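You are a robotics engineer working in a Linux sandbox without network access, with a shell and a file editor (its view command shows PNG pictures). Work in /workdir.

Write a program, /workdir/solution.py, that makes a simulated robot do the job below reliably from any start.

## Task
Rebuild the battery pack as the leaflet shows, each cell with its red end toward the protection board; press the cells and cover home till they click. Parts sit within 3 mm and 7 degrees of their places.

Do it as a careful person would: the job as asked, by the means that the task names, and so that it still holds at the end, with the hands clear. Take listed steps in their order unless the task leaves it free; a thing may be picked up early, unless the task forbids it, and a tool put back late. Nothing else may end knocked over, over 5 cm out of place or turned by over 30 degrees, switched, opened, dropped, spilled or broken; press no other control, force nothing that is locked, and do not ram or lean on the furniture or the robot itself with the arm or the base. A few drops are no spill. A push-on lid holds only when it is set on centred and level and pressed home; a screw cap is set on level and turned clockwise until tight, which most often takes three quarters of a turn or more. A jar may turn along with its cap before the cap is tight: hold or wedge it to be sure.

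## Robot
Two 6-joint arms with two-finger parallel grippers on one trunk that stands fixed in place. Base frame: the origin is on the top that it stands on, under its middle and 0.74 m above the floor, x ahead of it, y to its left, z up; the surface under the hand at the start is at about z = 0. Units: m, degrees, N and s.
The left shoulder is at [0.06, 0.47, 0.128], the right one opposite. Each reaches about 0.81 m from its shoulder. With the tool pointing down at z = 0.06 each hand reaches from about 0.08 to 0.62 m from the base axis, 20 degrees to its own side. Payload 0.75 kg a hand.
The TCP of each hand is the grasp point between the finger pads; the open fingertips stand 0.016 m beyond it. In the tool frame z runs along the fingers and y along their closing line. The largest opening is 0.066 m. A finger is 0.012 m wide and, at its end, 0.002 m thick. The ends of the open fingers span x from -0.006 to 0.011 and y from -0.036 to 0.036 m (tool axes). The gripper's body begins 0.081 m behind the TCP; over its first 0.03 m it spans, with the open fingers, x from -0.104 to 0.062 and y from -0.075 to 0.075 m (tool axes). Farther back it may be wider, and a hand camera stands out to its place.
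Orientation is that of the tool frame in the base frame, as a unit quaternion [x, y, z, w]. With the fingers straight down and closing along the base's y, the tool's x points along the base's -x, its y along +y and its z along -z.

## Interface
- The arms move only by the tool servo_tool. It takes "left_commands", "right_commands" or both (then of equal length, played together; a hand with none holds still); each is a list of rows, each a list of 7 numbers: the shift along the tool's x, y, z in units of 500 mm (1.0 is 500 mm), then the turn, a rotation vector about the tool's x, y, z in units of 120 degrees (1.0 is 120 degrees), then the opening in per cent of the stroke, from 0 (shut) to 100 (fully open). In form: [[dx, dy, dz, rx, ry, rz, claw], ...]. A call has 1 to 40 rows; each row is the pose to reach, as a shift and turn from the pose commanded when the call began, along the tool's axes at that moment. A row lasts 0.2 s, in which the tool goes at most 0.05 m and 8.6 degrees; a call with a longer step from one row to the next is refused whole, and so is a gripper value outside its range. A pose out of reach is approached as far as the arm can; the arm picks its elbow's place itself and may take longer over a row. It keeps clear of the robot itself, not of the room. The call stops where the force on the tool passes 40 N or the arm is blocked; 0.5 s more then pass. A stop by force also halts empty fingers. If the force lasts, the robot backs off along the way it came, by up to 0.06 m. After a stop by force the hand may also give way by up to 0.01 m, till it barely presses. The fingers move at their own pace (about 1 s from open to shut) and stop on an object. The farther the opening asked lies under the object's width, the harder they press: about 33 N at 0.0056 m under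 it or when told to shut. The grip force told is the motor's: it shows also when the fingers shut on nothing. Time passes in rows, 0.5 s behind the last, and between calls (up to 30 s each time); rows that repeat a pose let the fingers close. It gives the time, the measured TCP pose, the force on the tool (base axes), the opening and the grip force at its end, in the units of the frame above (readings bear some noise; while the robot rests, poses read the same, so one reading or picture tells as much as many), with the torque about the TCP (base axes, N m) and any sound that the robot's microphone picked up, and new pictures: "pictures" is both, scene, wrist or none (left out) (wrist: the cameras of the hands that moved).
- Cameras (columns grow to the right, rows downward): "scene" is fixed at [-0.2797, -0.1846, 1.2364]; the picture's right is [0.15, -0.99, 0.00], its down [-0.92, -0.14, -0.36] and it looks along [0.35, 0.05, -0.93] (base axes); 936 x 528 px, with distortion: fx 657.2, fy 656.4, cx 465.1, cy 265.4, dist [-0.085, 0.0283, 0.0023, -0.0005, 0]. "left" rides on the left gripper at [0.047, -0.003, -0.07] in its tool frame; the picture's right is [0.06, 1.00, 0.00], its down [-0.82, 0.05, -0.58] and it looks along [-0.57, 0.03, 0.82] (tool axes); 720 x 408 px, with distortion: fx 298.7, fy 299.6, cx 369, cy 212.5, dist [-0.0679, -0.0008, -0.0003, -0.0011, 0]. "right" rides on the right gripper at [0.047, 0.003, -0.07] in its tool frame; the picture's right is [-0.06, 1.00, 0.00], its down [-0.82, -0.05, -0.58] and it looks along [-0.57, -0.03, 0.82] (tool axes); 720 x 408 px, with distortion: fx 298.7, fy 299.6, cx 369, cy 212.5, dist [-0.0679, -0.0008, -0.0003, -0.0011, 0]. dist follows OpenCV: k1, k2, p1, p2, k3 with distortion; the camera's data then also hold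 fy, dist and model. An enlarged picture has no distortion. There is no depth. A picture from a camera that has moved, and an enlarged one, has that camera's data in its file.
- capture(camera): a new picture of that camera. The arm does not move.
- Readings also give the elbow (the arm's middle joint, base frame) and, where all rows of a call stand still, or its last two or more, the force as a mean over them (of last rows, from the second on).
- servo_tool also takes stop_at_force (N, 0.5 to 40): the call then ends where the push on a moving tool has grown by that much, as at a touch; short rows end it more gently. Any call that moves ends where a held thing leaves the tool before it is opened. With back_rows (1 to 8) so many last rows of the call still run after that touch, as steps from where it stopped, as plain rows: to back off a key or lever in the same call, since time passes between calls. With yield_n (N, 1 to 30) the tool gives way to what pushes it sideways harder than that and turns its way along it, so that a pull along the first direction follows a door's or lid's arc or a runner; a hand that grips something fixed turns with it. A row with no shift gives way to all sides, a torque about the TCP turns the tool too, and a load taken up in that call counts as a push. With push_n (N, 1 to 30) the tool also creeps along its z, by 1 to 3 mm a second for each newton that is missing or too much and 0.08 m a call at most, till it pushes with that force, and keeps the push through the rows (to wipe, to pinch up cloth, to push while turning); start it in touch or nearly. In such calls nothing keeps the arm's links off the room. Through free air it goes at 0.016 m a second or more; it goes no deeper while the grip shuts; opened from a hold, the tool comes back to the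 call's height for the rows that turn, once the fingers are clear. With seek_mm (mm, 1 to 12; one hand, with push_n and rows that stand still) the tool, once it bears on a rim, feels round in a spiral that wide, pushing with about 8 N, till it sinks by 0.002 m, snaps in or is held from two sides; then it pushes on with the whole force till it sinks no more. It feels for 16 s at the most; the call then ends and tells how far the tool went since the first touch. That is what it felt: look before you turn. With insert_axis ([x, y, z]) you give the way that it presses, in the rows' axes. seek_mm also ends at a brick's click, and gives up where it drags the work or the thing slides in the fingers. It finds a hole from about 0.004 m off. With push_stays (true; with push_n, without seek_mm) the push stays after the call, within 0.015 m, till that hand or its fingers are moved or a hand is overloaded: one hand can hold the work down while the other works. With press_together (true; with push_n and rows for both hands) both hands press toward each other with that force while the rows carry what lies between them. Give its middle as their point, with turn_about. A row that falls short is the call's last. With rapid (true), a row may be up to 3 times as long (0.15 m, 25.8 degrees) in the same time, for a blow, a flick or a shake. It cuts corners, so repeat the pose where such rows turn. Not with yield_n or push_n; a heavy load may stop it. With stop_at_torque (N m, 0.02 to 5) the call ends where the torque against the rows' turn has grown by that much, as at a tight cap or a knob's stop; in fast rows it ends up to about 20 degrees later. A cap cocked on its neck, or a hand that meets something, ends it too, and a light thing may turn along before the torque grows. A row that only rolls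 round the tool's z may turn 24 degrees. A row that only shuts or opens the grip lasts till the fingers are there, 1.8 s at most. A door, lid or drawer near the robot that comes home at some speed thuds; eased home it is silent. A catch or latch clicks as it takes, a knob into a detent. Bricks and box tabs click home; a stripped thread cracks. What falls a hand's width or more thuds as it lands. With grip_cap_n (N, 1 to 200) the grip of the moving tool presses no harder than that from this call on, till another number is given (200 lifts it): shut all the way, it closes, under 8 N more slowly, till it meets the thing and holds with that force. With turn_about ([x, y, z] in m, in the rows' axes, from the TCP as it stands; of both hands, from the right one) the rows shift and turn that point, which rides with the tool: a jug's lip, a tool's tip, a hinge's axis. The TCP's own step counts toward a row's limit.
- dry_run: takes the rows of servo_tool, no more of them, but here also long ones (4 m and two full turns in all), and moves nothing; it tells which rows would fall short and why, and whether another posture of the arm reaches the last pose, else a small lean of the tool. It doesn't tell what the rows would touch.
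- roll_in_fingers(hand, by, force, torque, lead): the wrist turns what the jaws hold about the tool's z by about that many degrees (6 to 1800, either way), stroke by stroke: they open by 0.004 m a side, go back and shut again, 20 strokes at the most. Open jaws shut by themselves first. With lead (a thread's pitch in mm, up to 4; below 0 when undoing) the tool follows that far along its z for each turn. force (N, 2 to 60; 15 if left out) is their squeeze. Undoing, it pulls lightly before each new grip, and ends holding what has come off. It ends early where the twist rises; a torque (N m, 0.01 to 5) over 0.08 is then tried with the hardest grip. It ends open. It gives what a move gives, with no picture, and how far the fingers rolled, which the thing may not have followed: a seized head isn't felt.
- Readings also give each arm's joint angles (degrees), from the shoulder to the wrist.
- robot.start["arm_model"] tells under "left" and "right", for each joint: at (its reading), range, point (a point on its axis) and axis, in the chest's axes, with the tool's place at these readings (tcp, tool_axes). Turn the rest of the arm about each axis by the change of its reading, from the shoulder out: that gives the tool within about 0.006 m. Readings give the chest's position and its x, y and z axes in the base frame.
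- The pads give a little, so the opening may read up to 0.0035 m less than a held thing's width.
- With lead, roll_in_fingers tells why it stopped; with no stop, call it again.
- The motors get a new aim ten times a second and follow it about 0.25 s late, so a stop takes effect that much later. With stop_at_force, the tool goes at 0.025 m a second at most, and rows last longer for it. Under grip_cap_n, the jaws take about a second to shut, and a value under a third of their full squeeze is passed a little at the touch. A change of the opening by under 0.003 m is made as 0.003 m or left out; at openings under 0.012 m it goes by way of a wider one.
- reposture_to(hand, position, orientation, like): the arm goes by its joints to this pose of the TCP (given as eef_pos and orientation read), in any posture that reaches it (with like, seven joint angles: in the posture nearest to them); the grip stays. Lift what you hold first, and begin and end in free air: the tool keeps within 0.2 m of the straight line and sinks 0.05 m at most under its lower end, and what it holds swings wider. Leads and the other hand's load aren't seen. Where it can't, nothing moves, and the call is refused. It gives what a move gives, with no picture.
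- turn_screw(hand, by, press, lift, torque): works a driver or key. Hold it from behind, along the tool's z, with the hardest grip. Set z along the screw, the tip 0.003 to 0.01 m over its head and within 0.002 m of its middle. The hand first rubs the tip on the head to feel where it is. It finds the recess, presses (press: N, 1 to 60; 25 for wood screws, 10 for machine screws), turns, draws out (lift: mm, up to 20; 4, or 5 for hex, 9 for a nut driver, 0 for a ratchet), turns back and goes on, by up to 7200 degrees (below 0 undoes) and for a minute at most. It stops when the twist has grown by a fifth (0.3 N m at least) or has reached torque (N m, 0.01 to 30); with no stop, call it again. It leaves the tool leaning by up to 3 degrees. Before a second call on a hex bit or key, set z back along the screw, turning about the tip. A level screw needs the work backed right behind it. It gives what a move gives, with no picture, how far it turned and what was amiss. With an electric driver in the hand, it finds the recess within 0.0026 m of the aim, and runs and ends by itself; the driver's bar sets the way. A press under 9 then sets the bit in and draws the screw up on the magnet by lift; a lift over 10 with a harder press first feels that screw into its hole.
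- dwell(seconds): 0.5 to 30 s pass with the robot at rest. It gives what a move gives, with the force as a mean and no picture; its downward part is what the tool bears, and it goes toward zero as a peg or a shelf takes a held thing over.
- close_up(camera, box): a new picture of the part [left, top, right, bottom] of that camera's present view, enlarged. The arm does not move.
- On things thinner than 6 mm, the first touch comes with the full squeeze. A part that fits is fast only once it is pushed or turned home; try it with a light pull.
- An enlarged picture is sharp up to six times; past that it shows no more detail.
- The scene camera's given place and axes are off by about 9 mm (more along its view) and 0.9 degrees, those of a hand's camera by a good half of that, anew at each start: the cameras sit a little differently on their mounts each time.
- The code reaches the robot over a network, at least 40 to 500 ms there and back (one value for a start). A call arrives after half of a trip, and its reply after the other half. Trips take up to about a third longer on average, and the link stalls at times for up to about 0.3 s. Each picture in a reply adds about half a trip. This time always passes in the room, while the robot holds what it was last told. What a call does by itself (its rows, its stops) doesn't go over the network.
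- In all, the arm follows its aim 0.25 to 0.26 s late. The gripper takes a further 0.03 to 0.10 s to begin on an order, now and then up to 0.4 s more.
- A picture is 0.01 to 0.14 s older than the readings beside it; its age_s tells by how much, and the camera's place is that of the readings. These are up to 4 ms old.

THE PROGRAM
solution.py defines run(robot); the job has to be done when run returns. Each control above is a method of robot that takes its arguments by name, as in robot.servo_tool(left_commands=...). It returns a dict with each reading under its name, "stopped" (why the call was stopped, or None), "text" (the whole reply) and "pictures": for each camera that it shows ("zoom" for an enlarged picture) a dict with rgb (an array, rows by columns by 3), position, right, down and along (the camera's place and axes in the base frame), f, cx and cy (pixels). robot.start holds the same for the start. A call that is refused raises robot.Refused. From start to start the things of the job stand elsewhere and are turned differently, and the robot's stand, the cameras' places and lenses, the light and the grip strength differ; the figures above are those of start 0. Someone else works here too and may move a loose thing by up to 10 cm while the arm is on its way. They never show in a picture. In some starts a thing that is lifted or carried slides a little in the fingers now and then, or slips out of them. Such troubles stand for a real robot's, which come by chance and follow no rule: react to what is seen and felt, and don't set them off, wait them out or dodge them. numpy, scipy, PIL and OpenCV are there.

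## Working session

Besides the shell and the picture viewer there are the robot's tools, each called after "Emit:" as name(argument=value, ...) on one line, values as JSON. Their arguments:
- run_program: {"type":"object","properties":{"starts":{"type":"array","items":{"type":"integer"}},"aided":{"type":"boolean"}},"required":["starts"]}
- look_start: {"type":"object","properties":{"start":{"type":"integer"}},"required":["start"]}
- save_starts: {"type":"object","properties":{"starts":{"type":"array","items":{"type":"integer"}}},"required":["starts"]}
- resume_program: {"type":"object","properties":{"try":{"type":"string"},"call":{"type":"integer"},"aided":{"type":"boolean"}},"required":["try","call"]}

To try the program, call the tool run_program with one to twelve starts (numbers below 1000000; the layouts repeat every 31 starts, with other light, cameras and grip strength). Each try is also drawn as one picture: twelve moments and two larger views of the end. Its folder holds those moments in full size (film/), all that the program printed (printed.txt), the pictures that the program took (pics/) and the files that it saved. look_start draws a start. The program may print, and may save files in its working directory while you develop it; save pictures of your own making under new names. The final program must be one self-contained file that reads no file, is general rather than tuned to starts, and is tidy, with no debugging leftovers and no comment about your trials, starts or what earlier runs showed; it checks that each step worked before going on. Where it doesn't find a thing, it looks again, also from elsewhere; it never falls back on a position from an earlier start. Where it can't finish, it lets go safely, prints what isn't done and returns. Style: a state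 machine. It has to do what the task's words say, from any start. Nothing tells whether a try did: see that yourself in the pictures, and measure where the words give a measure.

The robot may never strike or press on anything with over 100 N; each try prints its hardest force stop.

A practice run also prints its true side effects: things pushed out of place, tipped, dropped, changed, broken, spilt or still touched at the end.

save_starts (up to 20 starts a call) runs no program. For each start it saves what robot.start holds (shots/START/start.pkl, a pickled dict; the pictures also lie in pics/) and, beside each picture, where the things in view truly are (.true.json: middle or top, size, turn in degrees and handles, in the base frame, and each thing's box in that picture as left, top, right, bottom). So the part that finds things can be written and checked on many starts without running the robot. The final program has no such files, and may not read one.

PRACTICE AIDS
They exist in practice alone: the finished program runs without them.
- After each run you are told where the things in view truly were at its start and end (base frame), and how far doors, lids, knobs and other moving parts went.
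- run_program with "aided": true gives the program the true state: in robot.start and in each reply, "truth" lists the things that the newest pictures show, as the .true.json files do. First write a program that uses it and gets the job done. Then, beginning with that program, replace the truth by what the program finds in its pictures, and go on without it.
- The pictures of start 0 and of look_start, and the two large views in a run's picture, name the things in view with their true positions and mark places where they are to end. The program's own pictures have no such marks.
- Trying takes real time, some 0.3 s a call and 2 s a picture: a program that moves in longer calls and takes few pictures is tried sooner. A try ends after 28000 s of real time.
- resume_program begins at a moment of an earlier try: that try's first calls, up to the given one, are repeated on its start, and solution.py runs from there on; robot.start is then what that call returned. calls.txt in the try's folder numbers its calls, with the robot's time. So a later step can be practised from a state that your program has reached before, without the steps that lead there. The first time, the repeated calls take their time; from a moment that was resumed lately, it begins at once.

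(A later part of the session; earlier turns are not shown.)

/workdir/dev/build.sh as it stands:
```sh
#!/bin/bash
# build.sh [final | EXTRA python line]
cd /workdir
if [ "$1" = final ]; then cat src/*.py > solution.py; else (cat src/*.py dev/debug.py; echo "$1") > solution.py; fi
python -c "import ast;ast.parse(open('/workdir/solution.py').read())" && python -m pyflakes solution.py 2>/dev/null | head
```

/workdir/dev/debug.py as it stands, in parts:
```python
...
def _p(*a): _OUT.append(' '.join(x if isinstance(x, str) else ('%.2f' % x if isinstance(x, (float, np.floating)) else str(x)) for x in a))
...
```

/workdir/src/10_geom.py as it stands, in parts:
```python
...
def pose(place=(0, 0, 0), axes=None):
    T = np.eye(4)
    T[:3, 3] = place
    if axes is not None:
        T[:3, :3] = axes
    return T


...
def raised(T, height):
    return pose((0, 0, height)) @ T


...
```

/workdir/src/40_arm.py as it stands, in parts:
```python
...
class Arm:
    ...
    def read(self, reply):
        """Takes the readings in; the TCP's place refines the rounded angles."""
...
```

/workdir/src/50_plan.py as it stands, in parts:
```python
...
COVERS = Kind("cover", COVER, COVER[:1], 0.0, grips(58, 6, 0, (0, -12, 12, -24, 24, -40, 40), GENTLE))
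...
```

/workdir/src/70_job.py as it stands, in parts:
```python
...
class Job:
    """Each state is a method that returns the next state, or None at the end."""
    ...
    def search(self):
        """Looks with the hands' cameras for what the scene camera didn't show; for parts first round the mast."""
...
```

```bash
cd /workdir && cat dev/debug.py dev/drop.py dev/doubt.py dev/lg.sh
```

```text
# ================= dev logging (not part of the final program)
import pickle as _pk, re as _re, time as _time, traceback as _tb, io as _io
np.set_printoptions(precision=1, suppress=True, linewidth=200)
_LOG, _OUT, _J, _N, _T = [], [], [], [0], []
def _p(*a): _OUT.append(' '.join(x if isinstance(x, str) else ('%.2f' % x if isinstance(x, (float, np.floating)) else str(x)) for x in a))
def _xt(r): return [l for l in r['text'].split('\n') if not _re.match(r'(left|right)_(eef_pos|orientation|ft_force|moment|gripper_width|finger_force|joint angles|elbow|mean force):|time:|stops so far|chest |(left|right) joints allow', l)]
def _f(T): return '(%.1f %.1f %.1f|y%.1f p%.1f r%.1f)' % (*T[:3, 3], heading(T[:3, 0]), np.degrees(np.arcsin(T[2, 0])), np.degrees(np.arcsin(T[2, 1])))
def _h(T): return '(%.1f %.1f %.1f|t%.0f)' % (*move(T, TIP), tilt(T))
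class _Robot:
    def __init__(s, r): s.r, s.start, s.Refused, s.last = r, r.start, r.Refused, None
    def servo_tool(s, **k):
        _N[0] += 1
        if _N[0] > globals().get('MAX_CALLS', 750): raise RuntimeError('dev cap')
        try: t = _time.time(); r = s.r.servo_tool(**k); _T.append(('s', len(list(k.values())[0]), _time.time() - t, r['time']))
        except s.Refused as e: _p('   REFUSED', str(e)[:200]); raise
        s.last = r; side = list(k)[0].split('_')[0]; F = np.array(r[side + '_ft_force'])
        if _xt(r) or r['stopped'] or np.linalg.norm(F) > 22: _p('   ! call', _N[0], side, r['stopped'], str(_xt(r))[:260], F)
        return r
    def dry_run(s, **k):
        _N[0] += 1; t = _time.time(); r = s.r.dry_run(**k); _T.append(('d', len(list(k.values())[0]), _time.time() - t, 0))
        if 'short' in r['text']: _p('   dry', r['text'][:300])
        return r
    def close_up(s, **k):
        _N[0] += 1; t = _time.time(); r = s.r.close_up(**k); _T.append((k['camera'], r['pictures']['zoom']['f'], _time.time() - t, 0)); p = dict(r['pictures']['zoom']); p['rgb'] = cv2.imencode('.jpg', np.ascontiguousarray(p['rgb']), [1, 96, cv2.IMWRITE_JPEG_SAMPLING_FACTOR, cv2.IMWRITE_JPEG_SAMPLING_FACTOR_444])[1]
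        e = dict(name=_STATE[0], camera=k['camera'], pic=p, truth=r.get('truth'), scene=_J[0].scene, base=_J[0].arms[0].base)
        for a in _J[0].arms:
            if a.side == k['camera']: e.update(q=a.q, w=a.width, tool=a.tool(), mount=a.mount, hold=_J[0].hold)
        e['placed'] = [(x.kind.name, x.T) for x in _J[0].bench.placed()]; e['loose'] = [(x.kind.name, x.T) for x in _J[0].bench.loose]
        if _J[0].plan: e['part'] = (_J[0].plan.part.kind.name, _J[0].plan.part.T)
        _LOG.append(e); _p('   pic', len(_LOG) - 1, k['camera'], 'f%.0f' % p['f']); return r
_STATE = ['']
def _wrap_state(name):
    fn = getattr(Job, name)
    def w(s):
        _STATE[0] = name; t = _time.process_time(); _p('>', name, 'call', _N[0]); nxt = fn(s)
        if name == 'choose' and s.plan: _p('   plan', s.plan.seat.name, s.plan.arm.side, s.plan.cost, _f(s.plan.part.T), _h(s.plan.grasp), 'try', s.plan.seat.tries, 'twist', s.plan.twist)
        if name in ('survey', 'search', 'look_around'): _p('   loose', *[x.kind.name[:2] + _f(x.T) for x in s.bench.loose])
        if name == 'approach' and s.plan: _p('   plan', s.plan.arm.side, s.plan.cost, _h(s.plan.grasp))
        if name == 'grasp': _p('   width', s.plan.arm.width, 'held', _f(inv(s.hold)) if s.hold is not None else None)
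        if name == 'calibrate': _p('   x', s.calibration.x, 'res', np.abs(s.calibration.misses(s.calibration.x)[30:]).max())
        _SEQ.append(name); _CPU[name] = _CPU.get(name, 0) + _time.process_time() - t
        return nxt
    setattr(Job, name, w)
_SEQ, _CPU = [], {}
for _n in 'begin scout survey calibrate search choose reconsider inspect take_aim approach look_around grasp carry lay back_off press check recover finish'.split():
    if hasattr(Job, _n): _wrap_state(_n)
_kc = Job.keep_centred
def _kc2(s, shell, tol):
    r = _kc(s, shell, tol)
    if r is not shell: _p('   RECENTRED', _f(shell))
    return r
Job.keep_centred = _kc2
_fo = fit_outline; _FITS = []
def fit_outline(*a, **k):
    f = _fo(*a, **k); _FITS.append(f); return f
def _wrap_fn(name, show):
    fn = globals()[name]
    def w(*a, **k):
        _FITS.clear(); r = fn(*a, **k); _p('  ', name, show(r, *a), *['%.2f/%d(e%.2f/%d)' % (f.support, len(f.found), f.found[f.ends].mean() if f.ends.any() else 0, f.ends.sum()) for f in _FITS[:6]]); return r
    globals()[name] = w
_o = lambda r, *a: None if r is None else _f(r)
_wrap_fn('refine_part', _o); _wrap_fn('refine_held', _o); _wrap_fn('find_fixture', _o); _wrap_fn('find_shell', _o)
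_wrap_fn('fit_shell', lambda r, v, arm, *a: unstep(inv(r.hinge) @ arm.camera() @ r.T @ r.hinge) / DEGREES)
_wrap_fn('fit_fingertips', lambda r, *a: move(r.T, TIP)); _wrap_fn('find_seated', lambda r, v, c, seat, b: '%s %s %s' % (seat.holds(r), seat.name, _f(c @ _FITS[-1].T)))
def _wrap_arm(name, show):
    fn = getattr(Arm, name)
    def w(s, *a, **k):
        r = fn(s, *a, **k); _p('     ', name, r, *show(s, *a)); return r
    setattr(Arm, name, w)
_F = lambda s: np.array((_J[0].robot.last or _J[0].robot.start)[s.side + '_ft_force'])
_wrap_arm('settle', lambda s, T, *a: (move(s.tool(), TIP) - move(T, TIP), gap(s.tool(), T)[1]))
_wrap_arm('glide', lambda s, *T: (_h(s.tool()), move(s.tool(), TIP) - move(T[-1], TIP), _F(s)))
_wrap_arm('grip', lambda s, o: (o, s.width, _h(s.tool())))
_wrap_arm('lead_for', lambda s, o: (o, _h(s.tool()), _F(s)))
def run(robot):
    t0 = _time.time(); j = Job(_Robot(robot)); _J.append(j)
    if 'STOP_AT' in globals(): setattr(Job, STOP_AT, lambda s: s.finish)
    try: j.run()
    except Exception: _p(_tb.format_exc()); print(_tb.format_exc()[-300:])
    finally:
        _p('cpu', str({k: round(v) for k, v in _CPU.items()}))
        open('log.txt', 'w').write('\n'.join(_OUT) + '\n'); _pk.dump(_LOG, open('log.pkl', 'wb')); _pk.dump((t0, _time.time(), _T), open('time.pkl', 'wb'))
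        print(''.join(x[:2] + ' ' for x in _SEQ if x not in ('grasp', 'carry', 'lay', 'approach')), len(_LOG), 'pics', _N[0], 'calls')
_DROPPED = {}; _RNG = np.random.default_rng(); _st = _Robot.servo_tool
def _st2(s, **k):
    j = _J[0]
    if _STATE[0] == 'carry' and j.hold is not None and j.holding():
        kind = j.plan.part.kind; key = list(k)[0]; rows = k[key]
        if len(rows) > 6 and _DROPPED.get(kind.name, 0) < DROPS[kind.name][0] and _RNG.random() < DROPS[kind.name][1]:
            _DROPPED[kind.name] = _DROPPED.get(kind.name, 0) + 1; n = _RNG.integers(0, len(rows) - 3)
            k = {key: [r[:6] + [min(100, (j.plan.width + 4) / 0.66) if i >= n else r[6]] for i, r in enumerate(rows)]}
            _p('   DROP', kind.name, n, len(rows))
    return _st(s, **k)
_Robot.servo_tool = _st2
_sd = Job.seated
def _sd2(s, view, arm, seat):
    T = _sd(s, view, arm, seat)
    return raised(T, 3.5) if T is not None and seat.kind is CELLS else T
Job.seated = _sd2
_ex = Job.examine
def _ex2(s, seat):
    T = _ex(s, seat)
    return raised(T, 3.5) if T is not None and seat.kind is CELLS else T
Job.examine = _ex2
#!/bin/bash
# lg.sh RUN START : filtered log
grep -v "glide True\|settle True\|lead_for \|pic \|width" /workdir/runs/$(printf %03d $1)_start$2/log.txt
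```

```bash
cd /workdir/dev && cat > slid.py <<'EOF'
_lay0 = Job.lay; _LAYS = [0]
def _lay2(s):
    if s.plan.seat.kind is COVERS:
        _LAYS[0] += 1
        mode = MODES[int(abs(s.robot.start['left_eef_pos'][0]) * 1e4) % len(MODES)]
        if mode == 'slid' and _LAYS[0] == 1:
            s.hold = raised(s.hold, -6); _p('   HACK slid')
        if mode == 'off' and _LAYS[0] <= 3:
            keep = s.shell; s.shell = pose((0, 5, 0)) @ s.shell; _p('   HACK off')
            try: return _lay0(s)
            finally: s.shell = keep
    return _lay0(s)
Job.lay = _lay2
EOF
./build.sh "$(cat slid.py)
MODES=['slid','off']"; python -c "
for l in (15,29,6,30,4,25,27,11,0,28): print(l, 640057+l, (640057+l)%31)"
```

```text
15 640072 15
29 640086 29
6 640063 6
30 640087 30
4 640061 4
25 640082 25
27 640084 27
11 640068 11
0 640057 0
28 640085 28
```

Emit:
run_program(starts=[640055,640041,640072,640086,640063,640087], aided=true)

```text
start 640055: the program ran to its end; ended at 575 s after 345 calls; force stops 0; side effects: none; picture: runs/048_start640055/film.png
truly, at the start (base frame, m): green protection board middle [0.049, -0.082, 0.013], turned -81.0 degrees; green cell middle [0.101, 0.25, 0.015], turned -90.0 degrees; green cell middle [0.101, 0.15, 0.015], turned 90.0 degrees; green cell middle [-0.004, 0.095, 0.009], turned 117.0 degrees; green cell middle [0.101, -0.05, 0.015], turned 90.0 degrees; green cell middle [0.183, 0.28, 0.015], turned 90.0 degrees; green cell middle [0.292, 0.289, 0.014], turned -91.0 degrees; battery cover middle [0.271, 0.08, 0.014], turned -90.0 degrees; yellow cloth middle [0.296, 0.496, 0.023], its own corners [[0.317, 0.385, 0.005], [0.327, 0.499, 0.005], [0.217, 0.572, 0.005], [0.351, 0.464, 0.005]], 21%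 lying open; grey tray middle [0.288, 0.475, 0.02], turned -90.0 degrees; battery leaflet middle [0.432, 0.063, 0.133], turned -88.0 degrees; battery shell middle [0.183, 0.1, 0.019], turned -90.0 degrees; beige kit board middle [0.183, 0.1, 0.006], turned -90.0 degrees
truly, at the end (base frame, m): green protection board middle [0.182, -0.005, 0.028], turned 90.0 degrees; green cell middle [0.168, 0.113, 0.026], turned -90.0 degrees; green cell middle [0.168, 0.044, 0.026], turned -90.0 degrees; green cell middle [0.198, 0.182, 0.026], turned -91.0 degrees; green cell middle [0.198, 0.113, 0.026], turned -90.0 degrees; battery cover middle [0.183, 0.1, 0.029], turned -90.0 degrees; yellow cloth middle [0.296, 0.496, 0.023], its own corners [[0.317, 0.385, 0.005], [0.327, 0.499, 0.005], [0.217, 0.572, 0.005], [0.351, 0.464, 0.005]], 21% lying open; grey tray middle [0.288, 0.475, 0.02], turned -90.0 degrees
The pack is assembled.
be su ca ca se ch re su se ch ch ch pr ch pr ch pr ch pr ch pr ch pr ch in ch ta pr ch fi  40 pics 345 calls

start 640041: the program ran to its end; ended at 771 s after 406 calls; force stops 0; side effects: none; picture: runs/048_start640041/film.png
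truly, at the start (base frame, m): green protection board middle [0.102, -0.186, 0.01], turned -78.0 degrees; green cell middle [0.097, 0.216, 0.016], turned 52.0 degrees; green cell middle [0.049, 0.14, 0.009], turned -94.0 degrees; green cell middle [0.068, 0.068, 0.015], turned 12.0 degrees; green cell middle [0.102, -0.114, 0.015], turned 81.0 degrees; green cell middle [0.216, 0.241, 0.014], turned 86.0 degrees; green cell middle [0.283, 0.264, 0.014], turned 175.0 degrees; battery cover middle [0.271, 0.03, 0.014], turned -90.0 degrees; battery leaflet middle [0.428, 0.05, 0.133], turned -90.0 degrees; battery shell middle [0.183, 0.05, 0.019], turned -90.0 degrees; grey tray middle [0.288, 0.425, 0.02], turned -90.0 degrees; yellow cloth middle [0.296, 0.446, 0.023], its own corners [[0.317, 0.335, 0.005], [0.327, 0.449, 0.005], [0.217, 0.522, 0.005], [0.351, 0.414, 0.005]], 21% lying open; beige kit board middle [0.183, 0.05, 0.006], turned -90.0 degrees
truly, at the end (base frame, m): green protection board middle [0.184, -0.054, 0.028], turned -90.0 degrees; green cell middle [0.169, 0.132, 0.026], turned -90.0 degrees; battery cover middle [0.184, 0.05, 0.029], turned -90.0 degrees; yellow cloth middle [0.296, 0.446, 0.023], its own corners [[0.317, 0.335, 0.005], [0.327, 0.449, 0.005], [0.217, 0.522, 0.005], [0.351, 0.414, 0.005]], 21% lying open; grey tray middle [0.288, 0.425, 0.02], turned -90.0 degrees
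The pack is assembled.
be su ca ca se ch ch ch pr ch pr ch pr ch pr ch pr ch re su se ch pr ch in ch ta ba ba ba re su se ch ch su se ch ta pr ch fi  43 pics 406 calls

start 640072: the program ran to its end; ended at 551 s after 325 calls; force stops 0; side effects: none; picture: runs/048_start640072/film.png
truly, at the start (base frame, m): green protection board middle [0.102, -0.186, 0.01], turned -78.0 degrees; green cell middle [0.097, 0.216, 0.016], turned 52.0 degrees; green cell middle [0.049, 0.14, 0.009], turned -94.0 degrees; green cell middle [0.068, 0.068, 0.015], turned 12.0 degrees; green cell middle [0.102, -0.114, 0.015], turned 81.0 degrees; green cell middle [0.216, 0.241, 0.014], turned 86.0 degrees; green cell middle [0.283, 0.264, 0.014], turned 175.0 degrees; battery cover middle [0.271, 0.03, 0.014], turned -90.0 degrees; battery leaflet middle [0.428, 0.05, 0.133], turned -90.0 degrees; grey tray middle [0.288, 0.425, 0.02], turned -90.0 degrees; yellow cloth middle [0.296, 0.446, 0.023], its own corners [[0.317, 0.335, 0.005], [0.327, 0.449, 0.005], [0.217, 0.522, 0.005], [0.351, 0.414, 0.005]], 21% lying open; battery shell middle [0.183, 0.05, 0.019], turned -90.0 degrees; beige kit board middle [0.183, 0.05, 0.006], turned -90.0 degrees
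truly, at the end (base frame, m): green protection board middle [0.183, -0.054, 0.028], turned -90.0 degrees; green cell middle [0.198, -0.006, 0.026], turned -90.0 degrees; battery cover middle [0.183, 0.05, 0.029], turned -90.0 degrees; yellow cloth middle [0.296, 0.446, 0.023], its own corners [[0.317, 0.335, 0.005], [0.327, 0.449, 0.005], [0.217, 0.522, 0.005], [0.351, 0.414, 0.005]], 21% lying open; grey tray middle [0.288, 0.425, 0.02], turned -90.0 degrees
The pack is assembled.
be su ca ca se ch ch ch pr ch pr ch pr ch pr ch pr ch pr ch in ch ta pr ch fi  33 pics 325 calls

start 640086: the program ran to its end; ended at 634 s after 336 calls; force stops 0; side effects: none; picture: runs/048_start640086/film.png
truly, at the start (base frame, m): green protection board middle [0.049, -0.082, 0.013], turned -81.0 degrees; green cell middle [0.101, 0.25, 0.015], turned -90.0 degrees; green cell middle [0.101, 0.15, 0.015], turned 90.0 degrees; green cell middle [-0.004, 0.095, 0.009], turned 117.0 degrees; green cell middle [0.101, -0.05, 0.015], turned 90.0 degrees; green cell middle [0.183, 0.28, 0.015], turned 90.0 degrees; green cell middle [0.292, 0.289, 0.014], turned -91.0 degrees; battery cover middle [0.271, 0.08, 0.014], turned -90.0 degrees; yellow cloth middle [0.296, 0.496, 0.023], its own corners [[0.317, 0.385, 0.005], [0.327, 0.499, 0.005], [0.217, 0.572, 0.005], [0.351, 0.464, 0.005]], 21% lying open; grey tray middle [0.288, 0.475, 0.02], turned -90.0 degrees; battery leaflet middle [0.432, 0.063, 0.133], turned -88.0 degrees; battery shell middle [0.183, 0.1, 0.019], turned -90.0 degrees; beige kit board middle [0.183, 0.1, 0.006], turned -90.0 degrees
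truly, at the end (base frame, m): green protection board middle [0.183, -0.004, 0.028], turned -90.0 degrees; green cell middle [0.198, 0.113, 0.026], turned -90.0 degrees; green cell middle [0.198, 0.182, 0.026], turned -90.0 degrees; battery cover middle [0.183, 0.1, 0.029], turned -90.0 degrees; yellow cloth middle [0.296, 0.496, 0.023], its own corners [[0.317, 0.385, 0.005], [0.327, 0.499, 0.005], [0.217, 0.572, 0.005], [0.351, 0.464, 0.005]], 21% lying open; grey tray middle [0.288, 0.475, 0.02], turned -90.0 degrees
The pack is assembled.
be su ca ca se ch re su se ch ch ch pr ch pr ch pr ch pr ch pr ch pr ch in ch ta pr ch fi  36 pics 336 calls

start 640063: the program ran to its end; ended at 583 s after 302 calls; force stops 0; side effects: none; picture: runs/048_start640063/film.png
truly, at the start (base frame, m): green protection board middle [0.176, -0.279, 0.014], turned 34.0 degrees; green cell middle [0.075, 0.089, 0.014], turned -91.0 degrees; green cell middle [0.101, 0.0, 0.015], turned 90.0 degrees; green cell middle [0.084, -0.109, 0.014], turned -155.0 degrees; green cell middle [0.101, -0.2, 0.015], turned 90.0 degrees; green cell middle [0.199, 0.13, 0.014], turned -176.0 degrees; green cell middle [0.314, 0.15, 0.009], turned -82.0 degrees; battery cover middle [0.271, -0.07, 0.014], turned -90.0 degrees; battery leaflet middle [0.427, -0.075, 0.133], turned -89.0 degrees; battery shell middle [0.183, -0.05, 0.019], turned -90.0 degrees; beige kit board middle [0.183, -0.05, 0.006], turned -90.0 degrees; grey tray middle [0.288, 0.325, 0.02], turned -90.0 degrees; yellow cloth middle [0.296, 0.346, 0.023], its own corners [[0.317, 0.235, 0.005], [0.327, 0.349, 0.005], [0.217, 0.422, 0.005], [0.351, 0.314, 0.005]], 21% lying open
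truly, at the end (base frame, m): green protection board middle [0.183, -0.154, 0.028], turned 90.0 degrees; green cell middle [0.168, -0.037, 0.026], turned -90.0 degrees; green cell middle [0.198, -0.106, 0.026], turned -90.0 degrees; green cell middle [0.168, -0.106, 0.026], turned -90.0 degrees; green cell middle [0.198, -0.037, 0.026], turned -90.0 degrees; green cell middle [0.198, 0.032, 0.026], turned -90.0 degrees; battery cover middle [0.271, -0.07, 0.014], turned -90.0 degrees; yellow cloth middle [0.296, 0.346, 0.023], its own corners [[0.317, 0.235, 0.005], [0.327, 0.349, 0.005], [0.217, 0.422, 0.005], [0.351, 0.314, 0.005]], 21% lying open; grey tray middle [0.288, 0.325, 0.02], turned -90.0 degrees
Stopped because the cell 3 of the near row took too many tries. Not done: cell 3 of the near row, cover.
be su ca ca se ch ch ch re su se ch pr ch pr ch re su se ch pr ch pr ch pr ch re ch re ch re ch re ch re ch re ch re ch re ch re ch re ch re ch re ch fi  36 pics 302 calls

start 640087: the program ran to its end; ended at 948 s after 460 calls; force stops 0; side effects: none; picture: runs/048_start640087/film.png
truly, at the start (base frame, m): green protection board middle [0.105, -0.282, 0.013], turned -176.0 degrees; green cell middle [0.048, 0.086, 0.009], turned 85.0 degrees; green cell middle [0.101, 0.0, 0.015], turned 90.0 degrees; green cell middle [0.071, -0.093, 0.014], turned 101.0 degrees; green cell middle [0.088, -0.201, 0.015], turned 61.0 degrees; green cell middle [0.183, 0.13, 0.015], turned 90.0 degrees; green cell middle [0.258, 0.13, 0.015], turned -90.0 degrees; battery cover middle [0.271, -0.07, 0.014], turned -90.0 degrees; yellow cloth middle [0.296, 0.347, 0.023], its own corners [[0.317, 0.235, 0.005], [0.327, 0.349, 0.005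], [0.217, 0.422, 0.005], [0.351, 0.314, 0.005]], 21% lying open; grey tray middle [0.288, 0.325, 0.02], turned -90.0 degrees; lid leaflet middle [0.489, 0.47, 0.723], turned -90.0 degrees
truly, at the end (base frame, m): green protection board middle [0.183, -0.153, 0.028], turned -90.0 degrees; green cell middle [0.198, -0.037, 0.026], turned -90.0 degrees; battery cover middle [0.183, -0.05, 0.029], turned -90.0 degrees; yellow cloth middle [0.296, 0.347, 0.023], its own corners [[0.317, 0.235, 0.005], [0.327, 0.349, 0.005], [0.217, 0.422, 0.005], [0.351, 0.314, 0.005]], 21% lying open; grey tray middle [0.288, 0.325, 0.02], turned -90.0 degrees
The pack is assembled.
be su ca ca se ch ch ch pr ch pr ch pr ch pr ch pr ch pr ch in ch ta ba ba ba re su se ch ch su se ch ta pr ch fi  59 pics 460 calls
```

```bash
cd /workdir/dev && ./lg.sh 48 640063 | tail -120 | cut -c1-220
```

```text
   plan cell 1 of the far row right 4.10 (59.6 -98.7 14.1|y-65.1 p-0.1 r-0.0) (56.3 -93.2 8.3|t17) try 1 twist 0
> approach call 122
   refine_part (58.6 -98.6 14.4|y-65.3 p0.4 r-0.0) 0.84/270(e0.99/77)
   plan right 4.05 (55.5 -93.2 8.6|t17)
> grasp call 128
      grip True 0 16.80 (57.1 -92.3 9.1|t17)
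> carry call 133
   refine_held (10.3 0.1 13.0|y0.1 p15.7 r-0.0) 0.98/182(e0.97/71)
   fit_shell [-0.6  0.1 -0.3 -0.1 -0.1  0. ] 0.85/410(e0.83/132)
> lay call 136
      settle False [-0.7 -0.3 -0.3] 0.55
      settle False [ 0.4  0.5 -0.6] 0.31
      grip True 25.00 24.80 (50.2 14.4 22.6|t16)
> press call 146
   ! call 152 right None ['heard: snap'] [0.2 3.3 6.6]
> choose call 155
   plan cell 3 of the far row left 6.30 (-139.1 -107.8 14.1|y-1.2 p-0.1 r-0.0) (-139.2 -109.8 10.6|t30) try 1 twist 0
> approach call 155
   refine_part (-138.8 -108.8 14.1|y-1.9 p-1.6 r-0.1) 0.96/253(e0.96/78)
   plan left 7.45 (-146.9 -110.6 10.9|t30)
> grasp call 161
      settle False [0.9 0.5 1.7] 0.29
      grip True 0 16.80 (-145.9 -110.8 11.9|t30)
   ! call 168 left stopped in row 6 (left hand): the held thing left the tool; the commanded pose is now the measured one ['stopped in row 6 (left hand): the held thing left the tool; the commanded pose is now the measur
      glide False (-147.8 -99.6 42.4|t30) [ -3.7 -10.  -20.7] [ 0.2 -1.5  0.7]
> carry call 168
> recover call 168
      grip True 25.00 25.00 (-147.8 -99.8 42.4|t30)
> survey call 170
   find_shell (0.2 -0.3 0.4|y0.0 p0.1 r-0.4) 0.79/968(e0.80/346) 0.41/973(e0.05/346) 0.36/966(e0.05/346)
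   loose ce(150.3 -81.9 14.1|y-180.0 p-0.0 r0.0) ce(-50.0 -82.2 14.1|y-179.8 p-0.0 r0.0) ce(-199.8 130.2 9.1|y11.2 p-0.0 r0.0) co(20.0 88.5 4.5|y0.0 p0.0 r0.0)
> search call 173
   loose ce(150.3 -81.9 14.1|y-180.0 p-0.0 r0.0) ce(-50.0 -82.2 14.1|y-179.8 p-0.0 r0.0) ce(-199.8 130.2 9.1|y11.2 p-0.0 r0.0) co(20.0 88.5 4.5|y0.0 p0.0 r0.0) ce(-166.4 -364.8 6.3|y-2.3 p1.3 r-0.0)
> choose call 197
   plan cell 3 of the far row left 2.96 (-199.8 130.2 9.1|y11.2 p-0.0 r0.0) (-199.1 129.5 5.2|t14) try 2 twist 0
> approach call 197
   refine_part (-201.4 129.6 9.1|y8.0 p0.4 r-0.0) 0.90/259(e0.99/77)
   plan left 3.19 (-200.7 128.9 5.2|t15)
> grasp call 202
      grip True 0 17.00 (-200.6 128.1 4.2|t15)
> carry call 209
   refine_held (3.3 -0.0 11.1|y0.8 p8.2 r0.1) 0.88/193(e0.99/76)
   fit_shell [ 0.  -0.5 -0.   0.2  0.2  0.1] 0.94/379(e0.75/73)
> lay call 212
      settle False [ 1.1 -0.1  0.6] 0.28
      settle False [-0.3 -0.5 -0.9] 0.16
      grip True 25.00 25.00 (-79.8 15.3 24.8|t8)
> press call 222
   ! call 227 left None ['heard: snap'] [ 0.4 -1.  11. ]
> choose call 230
   plan cell 1 of the near row right 1.05 (150.3 -81.9 14.1|y-180.0 p-0.0 r0.0) (149.5 -82.6 8.2|t10) try 1 twist 0
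> approach call 230
   refine_part (149.6 -82.8 14.3|y-179.7 p-0.1 r-0.1) 0.97/245(e1.00/73)
   plan right 0.96 (148.7 -83.5 7.4|t10)
> grasp call 235
      grip True 0 16.80 (148.5 -83.6 7.4|t10)
> carry call 240
   refine_held (3.3 -0.0 8.0|y0.4 p7.7 r0.1) 0.98/173(e1.00/71)
   fit_shell [-0.8  0.2 -0.1 -0.5 -0.2  0.2] 0.83/573(e0.78/207)
> lay call 244
      settle False [ 0.3  0.5 -0.8] 0.76
      grip True 25.00 24.80 (56.1 -14.5 21.0|t8)
> press call 254
   ! call 260 right None ['heard: snap'] [-1.8  1.5  7.7]
> choose call 263
   plan cell 2 of the near row right 5.00 (-50.0 -82.2 14.1|y-179.8 p-0.0 r0.0) (-50.0 -83.8 10.4|t24) try 1 twist 0
> approach call 263
   refine_part (-51.6 -81.8 14.1|y179.9 p0.7 r-0.0) 0.83/228(e0.70/70)
   plan right 5.12 (-51.6 -83.4 10.4|t24)
> grasp call 266
      grip True 0 16.80 (-51.2 -83.2 10.9|t24)
> carry call 274
   refine_held (3.3 0.2 12.0|y180.0 p0.1 r0.0) 0.87/170(e0.74/77)
   fit_shell [ 0.3  0.9 -0.1  0.2 -0.1 -0.1] 0.95/464(e0.83/78)
> lay call 278
      settle False [-1.1  0.3  0.6] 0.66
      settle False [-1.3 -1.1 -0.3] 0.53
      grip True 25.00 24.80 (-11.3 -14.3 22.9|t6)
> press call 291
   ! call 297 right None ['heard: snap'] [0.5 3.7 7.9]
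> choose call 300
   plan cell 3 of the near row right inf (-166.4 -364.8 6.3|y-2.3 p1.3 r-0.0) (-162.0 -369.4 3.3|t64) try 1 twist 0
> reconsider call 300
> choose call 300
   plan cell 3 of the near row right inf (-166.4 -364.8 6.3|y-2.3 p1.3 r-0.0) (-162.0 -369.4 3.3|t64) try 2 twist 0
> reconsider call 300
> choose call 300
   plan cell 3 of the near row right inf (-166.4 -364.8 6.3|y-2.3 p1.3 r-0.0) (-162.0 -369.4 3.3|t64) try 3 twist 0
> reconsider call 300
> choose call 300
   plan cell 3 of the near row right inf (-166.4 -364.8 6.3|y-2.3 p1.3 r-0.0) (-162.0 -369.4 3.3|t64) try 4 twist 0
> reconsider call 300
> choose call 300
   plan cell 3 of the near row right inf (-166.4 -364.8 6.3|y-2.3 p1.3 r-0.0) (-162.0 -369.4 3.3|t64) try 5 twist 0
> reconsider call 300
> choose call 300
   plan cell 3 of the near row right inf (-166.4 -364.8 6.3|y-2.3 p1.3 r-0.0) (-162.0 -369.4 3.3|t64) try 6 twist 0
> reconsider call 300
> choose call 300
   plan cell 3 of the near row right inf (-166.4 -364.8 6.3|y-2.3 p1.3 r-0.0) (-162.0 -369.4 3.3|t64) try 7 twist 0
> reconsider call 300
> choose call 300
   plan cell 3 of the near row right inf (-166.4 -364.8 6.3|y-2.3 p1.3 r-0.0) (-162.0 -369.4 3.3|t64) try 8 twist 0
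> reconsider call 300
> choose call 300
   plan cell 3 of the near row right inf (-166.4 -364.8 6.3|y-2.3 p1.3 r-0.0) (-162.0 -369.4 3.3|t64) try 9 twist 0
> reconsider call 300
> choose call 300
   plan cell 3 of the near row right inf (-166.4 -364.8 6.3|y-2.3 p1.3 r-0.0) (-162.0 -369.4 3.3|t64) try 10 twist 0
> reconsider call 300
> choose call 300
   plan cell 3 of the near row right inf (-166.4 -364.8 6.3|y-2.3 p1.3 r-0.0) (-162.0 -369.4 3.3|t64) try 11 twist 0
> reconsider call 300
> choose call 300
   plan cell 3 of the near row right inf (-166.4 -364.8 6.3|y-2.3 p1.3 r-0.0) (-162.0 -369.4 3.3|t64) try 12 twist 0
> reconsider call 300
> choose call 300
   plan cell 3 of the near row right inf (-166.4 -364.8 6.3|y-2.3 p1.3 r-0.0) (-162.0 -369.4 3.3|t64) try 13 twist 0
> finish call 300
cpu {'begin': 0, 'survey': 6, 'calibrate': 13, 'search': 2, 'choose': 85, 'approach': 18, 'grasp': 0, 'carry': 1, 'lay': 0, 'check': 0, 'recover': 0, 'press': 0, 'reconsider': 0, 'finish': 0}
```

View /workdir/runs/048_start640063/film.png

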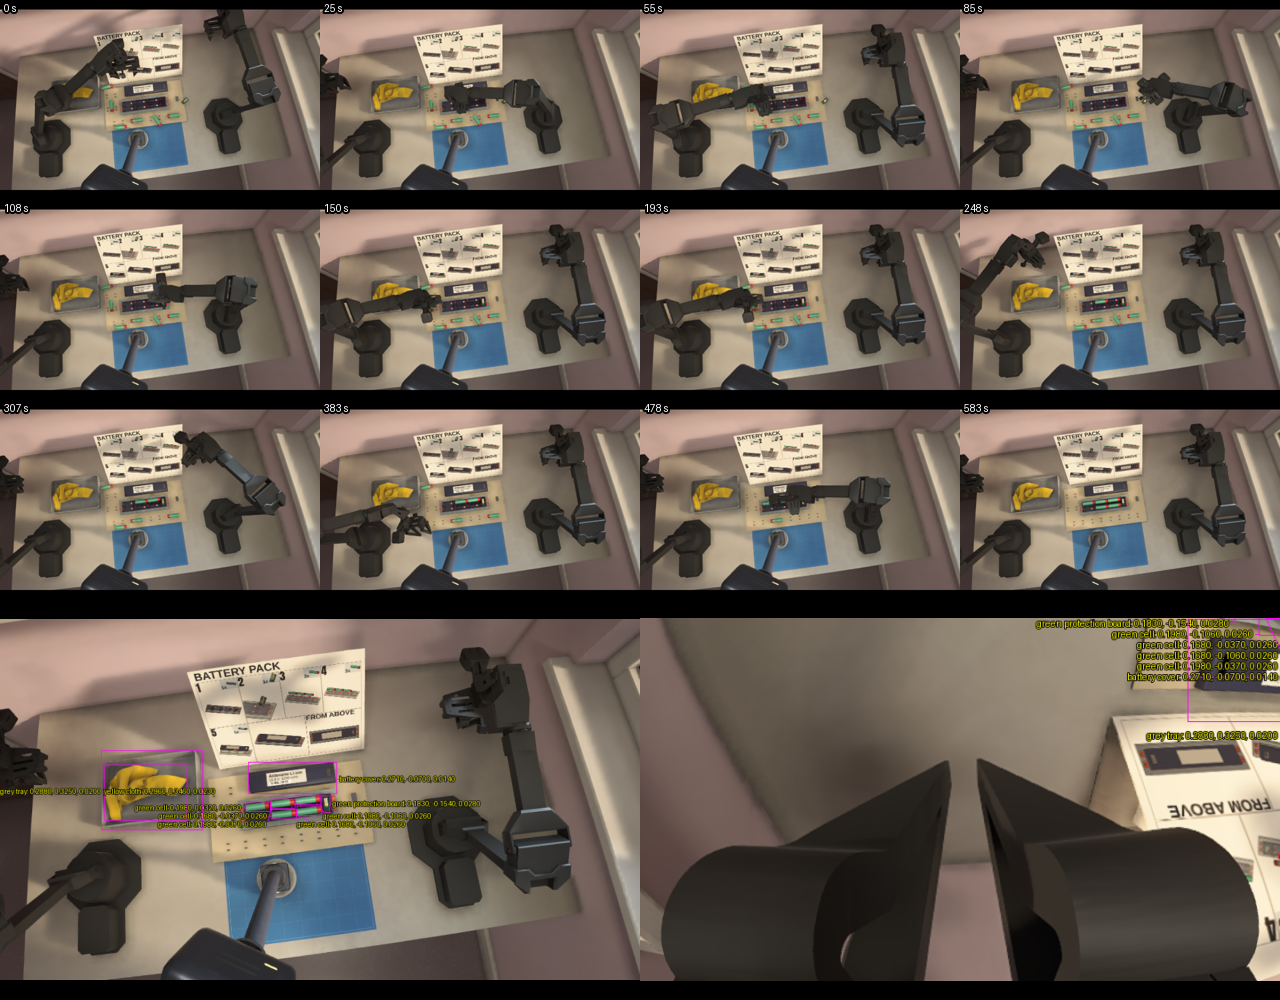

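```bash
cd /workdir/dev && cat > slipstat.py <<'EOF'
import glob, re, sys, numpy as np
rows = []
num = r'-?[\d.]+'
for f in sorted(glob.glob('/workdir/runs/0[3-9]*_start*/log.txt')):
    L = open(f).read().split('\n')
    if any('DROP' in l for l in L): continue
    state = ''; plan = None; grip = None
    for i, l in enumerate(L):
        if l.startswith('> '): state = l.split()[1]
        if l.startswith('   plan ') and 'try' in l: plan = l
        if 'grip True 0 ' in l: grip = l
        if 'left the tool' in l and l.startswith('   ! call') and state in ('grasp', 'carry') and plan and 'cell' in plan:
            nxt = L[i + 1] if 'glide' in L[i + 1] else next((x for x in L[i+1:i+8] if 'grip' in x), '')
            at = re.search(r'\((%s) (%s) (%s)\|t(\d+)\)' % (num, num, num), nxt)
            g = re.search(r'\((%s) (%s) (%s)\|t(\d+)\)' % (num, num, num), grip)
            before = [x for x in L[:i] if x.startswith('   loose')][-1]
            after = []
            for x in L[i:]:
                if x.startswith('   loose'): after.append(x)
                if x.startswith('> choose'): break
            P = lambda s: np.array([[float(a), float(b)] for a, b in re.findall(r'ce\((%s) (%s)' % (num, num), s)]).reshape(-1, 2)
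            A, B = P(after[-1]) if after else np.zeros((0, 2)), P(before)
            p0 = np.array([float(g.group(1)), float(g.group(2))])
            B = B[np.linalg.norm(B - p0, axis=1) > 30]
            new = [a for a in A if not len(B) or np.linalg.norm(B - a, axis=1).min() > 8]
            a = [float(v) for v in at.groups()] if at else [np.nan] * 4
            print(f.split('/')[3], state, 'grip', p0.round(), 't', g.group(4), 'at', np.round(a), 'found', [n.round().tolist() for n in new], 'dist', [int(np.linalg.norm(n - a[:2])) if at else None for n in new])
EOF
python slipstat.py; ls -d /workdir/runs/0[3-9]*_start* | wc -l
```

```text
031_start420015 grasp grip [  37. -192.] t 36 at [  39. -194.   52.   36.] found [[30.0, -213.0]] dist [20]
031_start420015 grasp grip [  22. -226.] t 48 at [  23. -226.   25.   48.] found [[16.0, -246.0]] dist [21]
034_start420026 grasp grip [-149.  -82.] t 0 at [-151.  -83.   53.    0.] found [[-154.0, -82.0]] dist [2]
034_start420030 grasp grip [ 123. -251.] t 49 at [ 126. -252.   25.   49.] found [[136.0, -276.0]] dist [26]
042_start530001 grasp grip [-181.    1.] t 1 at [-183.   -0.   54.    1.] found [[-178.0, 57.0]] dist [57]
042_start530009 carry grip [149. -82.] t 1 at [117. -56.  65.   4.] found [[124.0, -65.0]] dist [11]
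043_start530017 grasp grip [-189.   28.] t 1 at [-192.   25.   61.    1.] found [[-193.0, 24.0]] dist [1]
043_start530018 carry grip [-124. -110.] t 10 at [-94. -21.  54.   3.] found [[-113.0, -82.0]] dist [63]
043_start530020 carry grip [-227.   -6.] t 8 at [-137.   16.   68.    4.] found [[-167.0, 7.0]] dist [31]
043_start530042 carry grip [-181.   -0.] t 0 at [-114.   14.   56.    6.] found [[-214.0, 26.0]] dist [100]
043_start530042 grasp grip [-229.   52.] t 18 at [-225.   55.   49.   19.] found [[-238.0, 64.0]] dist [15]
044_start530024 carry grip [ 52. -83.] t 0 at [-73.  14.  52.   9.] found [[-29.0, -6.0]] dist [48]
044_start530024 grasp grip [-33.  -7.] t 10 at [-30.  -7.  68.  10.] found [[-27.0, -7.0]] dist [2]
044_start530025 grasp grip [-149.  -83.] t 0 at [-148.  -84.   61.    0.] found [[-150.0, -82.0]] dist [2]
044_start530026 carry grip [  51. -106.] t 16 at [ 15. -52.  57.  10.] found [[36.0, -66.0]] dist [25]
044_start530030 grasp grip [ 10. -91.] t 2 at [ 10. -93.  41.   2.] found [[9.0, -94.0]] dist [2]
045_start530043 carry grip [ 131. -104.] t 6 at [ 69. -73.  72.   5.] found [[292.0, -235.0]] dist [275]
046_start640026 grasp grip [ 134. -206.] t 30 at [ 140. -199.   35.   30.] found [[138.0, -214.0]] dist [15]
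046_start640037 grasp grip [ -53. -129.] t 20 at [ -60. -122.   45.   20.] found [[-49.0, -122.0]] dist [11]
046_start640056 grasp grip [-179.   74.] t 0 at [-180.   74.   43.    0.] found [[-180.0, 76.0]] dist [2]
048_start640041 grasp grip [ -90. -134.] t 30 at [ -91. -133.   24.   30.] found [[-91.0, -161.0]] dist [28]
048_start640063 grasp grip [-178.   14.] t 1 at [-179.   14.   39.    1.] found [[-171.0, 16.0]] dist [7]
048_start640063 grasp grip [-146. -111.] t 30 at [-148. -100.   42.   30.] found [[-166.0, -365.0]] dist [265]
108
```

```bash
cd /workdir/dev && ./lg.sh 48 640041 | sed -n '/> inspect/,$p' | cut -c1-200; echo ------; ./lg.sh 48 640055 | sed -n '/> inspect/,$p' | cut -c1-200
```

```text
> inspect call 282
   fit_shell [-0.4 -0.1  0.   0.  -0.3  0.2] 0.91/548(e0.86/227)
   find_seated True protection board (104.1 0.5 18.1|y-90.2 p-0.3 r0.2) 0.84/196(e0.83/60)
   find_seated True cell 1 of the far row (56.5 14.8 26.7|y-0.2 p-0.7 r-0.0) 0.99/146(e0.98/46)
   find_seated False cell 2 of the far row (-12.8 15.1 26.1|y-0.2 p0.0 r0.0) 0.68/62(e0.48/29)
   fit_shell [ 0.9 -0.3 -0.5  0.   0.  -0. ] 0.88/867(e0.69/232)
   find_seated True cell 2 of the far row (-13.0 15.1 26.3|y-0.1 p0.3 r0.0) 0.93/164(e0.76/46)
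   find_seated True cell 3 of the far row (-81.9 14.9 26.1|y-0.5 p0.3 r-0.0) 0.91/94(e0.89/38)
   find_seated True cell 1 of the near row (55.3 -14.8 27.1|y0.3 p0.1 r0.1) 0.80/132(e0.61/46)
   find_seated True cell 2 of the near row (-13.0 -15.0 26.1|y-0.4 p0.0 r0.2) 0.88/167(e0.89/47)
   find_seated True cell 3 of the near row (-81.5 -14.7 26.8|y-0.3 p0.7 r0.1) 0.76/90(e0.85/40)
> choose call 289
   plan cover left 0.00 (20.0 88.5 4.8|y-0.1 p0.0 r-0.0) (20.0 88.5 10.8|t0) try 2 twist 0
> take_aim call 289
   fit_shell [ 0.4 -0.4  0.4 -0.   0.2 -0.1] 0.92/946(e0.78/205)
> approach call 292
   refine_part (20.6 88.1 5.0|y0.2 p0.1 r0.3) 0.90/703(e1.00/61)
   plan left 0.05 (20.6 88.1 11.0|t0)
> grasp call 295
      grip True 0 56.50 (20.9 88.5 11.2|t0)
> carry call 304
   refine_held (3.1 0.2 22.2|y179.9 p0.3 r-0.5) 1.00/790(e1.00/58)
   HACK off
> lay call 307
      settle False [-0.3 -2.  -1.1] 0.54
> back_off call 318
> carry call 319
   refine_held (3.1 0.0 21.9|y-179.9 p0.1 r0.1) 1.00/791(e1.00/60)
   HACK off
> lay call 322
      settle False [ 0.1 -1.7 -0.4] 0.56
> back_off call 335
> carry call 336
   refine_held (3.2 -0.0 21.8|y-179.8 p0.2 r0.5) 1.00/791(e1.00/59)
   HACK off
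> lay call 339
      settle False [-0.4  0.2 -1.2] 0.16
      settle False [-0.2 -1.9 -1.5] 0.85
> back_off call 349
> recover call 350
      grip True 65.00 64.60 (-10.4 86.4 10.0|t0)
> survey call 356
   find_shell (0.4 0.5 0.4|y-0.0 p-0.1 r-0.2) 0.70/781(e0.62/256) 0.44/798(e0.25/262) 0.35/772(e0.03/254)
   loose co(-10.7 87.5 4.7|y-0.1 p0.0 r-0.0)
> search call 359
   loose co(-10.7 87.5 4.7|y-0.1 p0.0 r-0.0)
> choose call 359
   plan cover left 0.05 (20.6 88.1 5.0|y0.2 p0.1 r0.3) (20.6 88.1 11.0|t0) try 4 twist 0
> check call 359
   fit_shell [-1.1  1.  -1.1  0.   0.  -0. ] 0.97/192(e0.67/3)
   fit_shell [-0.6  0.6 -1.6  2.3 -0.1 -0. ] 0.98/154(e1.00/3)
   fit_shell [-0.6  0.6 -1.6  2.3 -0.1 -0. ] 0.98/154(e1.00/3)
   find_seated False cover (0.0 1.1 19.3|y0.0 p0.0 r-0.3) 0.01/704(e0.00/89)
   refine_part None 0.61/467(e0.12/51) 0.58/218(e0.13/53) 0.43/459(e0.17/48) 0.74/226(e0.02/48) 0.60/429(e0.15/48) 0.63/209(e0.12/50)
> survey call 363
   find_shell (0.4 0.5 0.4|y0.0 p-0.1 r-0.2) 0.70/781(e0.62/256) 0.44/798(e0.25/262) 0.34/772(e0.04/253)
   loose co(-10.7 87.5 4.7|y-0.1 p0.0 r-0.0)
> search call 366
   loose co(-10.7 87.5 4.7|y-0.1 p0.0 r-0.0)
> choose call 366
   plan cover left 0.00 (-10.7 87.5 4.7|y-0.1 p0.0 r-0.0) (-10.7 87.5 10.7|t0) try 5 twist 0
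> take_aim call 366
   fit_shell [ 0.7  0.2  0.3 -0.1  0.1 -0. ] 0.90/957(e0.71/202)
> approach call 370
   refine_part (-9.9 86.9 5.0|y-0.1 p0.1 r0.3) 0.88/707(e1.00/61)
   plan left 0.07 (-9.9 86.8 11.0|t0)
> grasp call 373
      settle False [ 0.6  0.9 -0.2] 0.31
      grip True 0 56.50 (-10.0 86.8 10.7|t0)
> carry call 383
   refine_held (2.9 0.1 21.5|y179.8 p0.3 r0.0) 1.00/792(e1.00/60)
> lay call 386
      settle False [-0.3  0.7  1.4] 0.24
      grip True 65.00 65.50 (1.3 0.2 26.8|t0)
> press call 394
   ! call 401 left None ['heard: snap'] [-0.7 -2.8 17.7]
   ! call 402 left None [] [-0.9 -2.3 27.1]
> choose call 404
   plan cover left 0.07 (-9.9 86.9 5.0|y-0.1 p0.1 r0.3) (-9.9 86.8 11.0|t0) try 5 twist 0
> finish call 404
cpu {'begin': 0, 'survey': 6, 'calibrate': 13, 'search': 0, 'choose': 52, 'approach': 19, 'grasp': 1, 'carry': 2, 'lay': 1, 'check': 2, 'press': 1, 'recover': 1, 'inspect': 0, 'take_aim': 0, 'back_off
------
> inspect call 304
   fit_shell [ 0.1  1.2 -1.   0.3  0.1  0.1] 0.81/922(e0.72/334)
   find_seated True protection board (104.3 -0.4 19.1|y-90.1 p0.1 r-0.0) 0.86/180(e0.88/56)
   find_seated True cell 1 of the far row (56.0 14.8 27.0|y0.0 p-0.6 r0.2) 0.96/118(e0.91/43)
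   find_seated True cell 2 of the far row (-12.9 15.0 26.6|y0.0 p-0.7 r0.1) 0.79/120(e0.75/51)
   find_seated True cell 3 of the far row (-81.4 14.9 26.3|y-0.6 p-0.0 r0.1) 0.70/152(e0.61/61)
   find_seated True cell 1 of the near row (55.6 -14.8 26.4|y-0.2 p-1.4 r0.1) 0.79/161(e0.94/52)
   find_seated True cell 2 of the near row (-12.6 -14.9 27.1|y-0.3 p-0.5 r0.1) 0.78/171(e0.73/67)
   find_seated False cell 3 of the near row (-81.5 -15.0 26.5|y0.0 p-0.1 r0.1) 0.59/137(e0.47/55)
   fit_shell [ 1.  -0.6  0.2 -0.1  0.2  0.1] 0.89/844(e0.75/268)
   find_seated True cell 3 of the near row (-82.2 -15.1 26.6|y0.3 p0.5 r-0.1) 0.86/148(e0.50/40)
> choose call 310
   plan cover left 0.00 (20.0 88.4 4.7|y-0.2 p0.4 r-0.0) (19.9 88.4 10.7|t0) try 2 twist 0
> take_aim call 310
   fit_shell [0.9 0.3 0.3 0.  0.2 0.1] 0.89/946(e0.71/241)
> approach call 313
   refine_part (20.1 88.5 5.0|y0.1 p-0.2 r-0.3) 0.91/650(e1.00/57)
   plan left 0.05 (20.1 88.5 11.0|t0)
> grasp call 316
      settle False [-0.4 -0.7 -1.4] 0.35
      grip True 0 56.40 (22.1 88.3 11.2|t0)
> carry call 323
   refine_held (2.8 0.1 22.3|y-179.9 p-0.2 r0.1) 1.00/794(e1.00/58)
   HACK slid
> lay call 326
      settle False [ 0.8 -0.5  0.5] 0.30
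   ! call 335 left None ['heard: snap'] [-1.3  4.  18.5]
      grip True 65.00 64.60 (1.6 0.3 25.2|t0)
> press call 337
> choose call 343
   plan cover left 0.05 (20.1 88.5 5.0|y0.1 p-0.2 r-0.3) (20.1 88.5 11.0|t0) try 2 twist 0
> finish call 343
cpu {'begin': 0, 'survey': 5, 'calibrate': 12, 'search': 1, 'choose': 49, 'approach': 19, 'grasp': 0, 'carry': 2, 'recover': 1, 'lay': 1, 'check': 0, 'press': 0, 'inspect': 0, 'take_aim': 0, 'finish':
```

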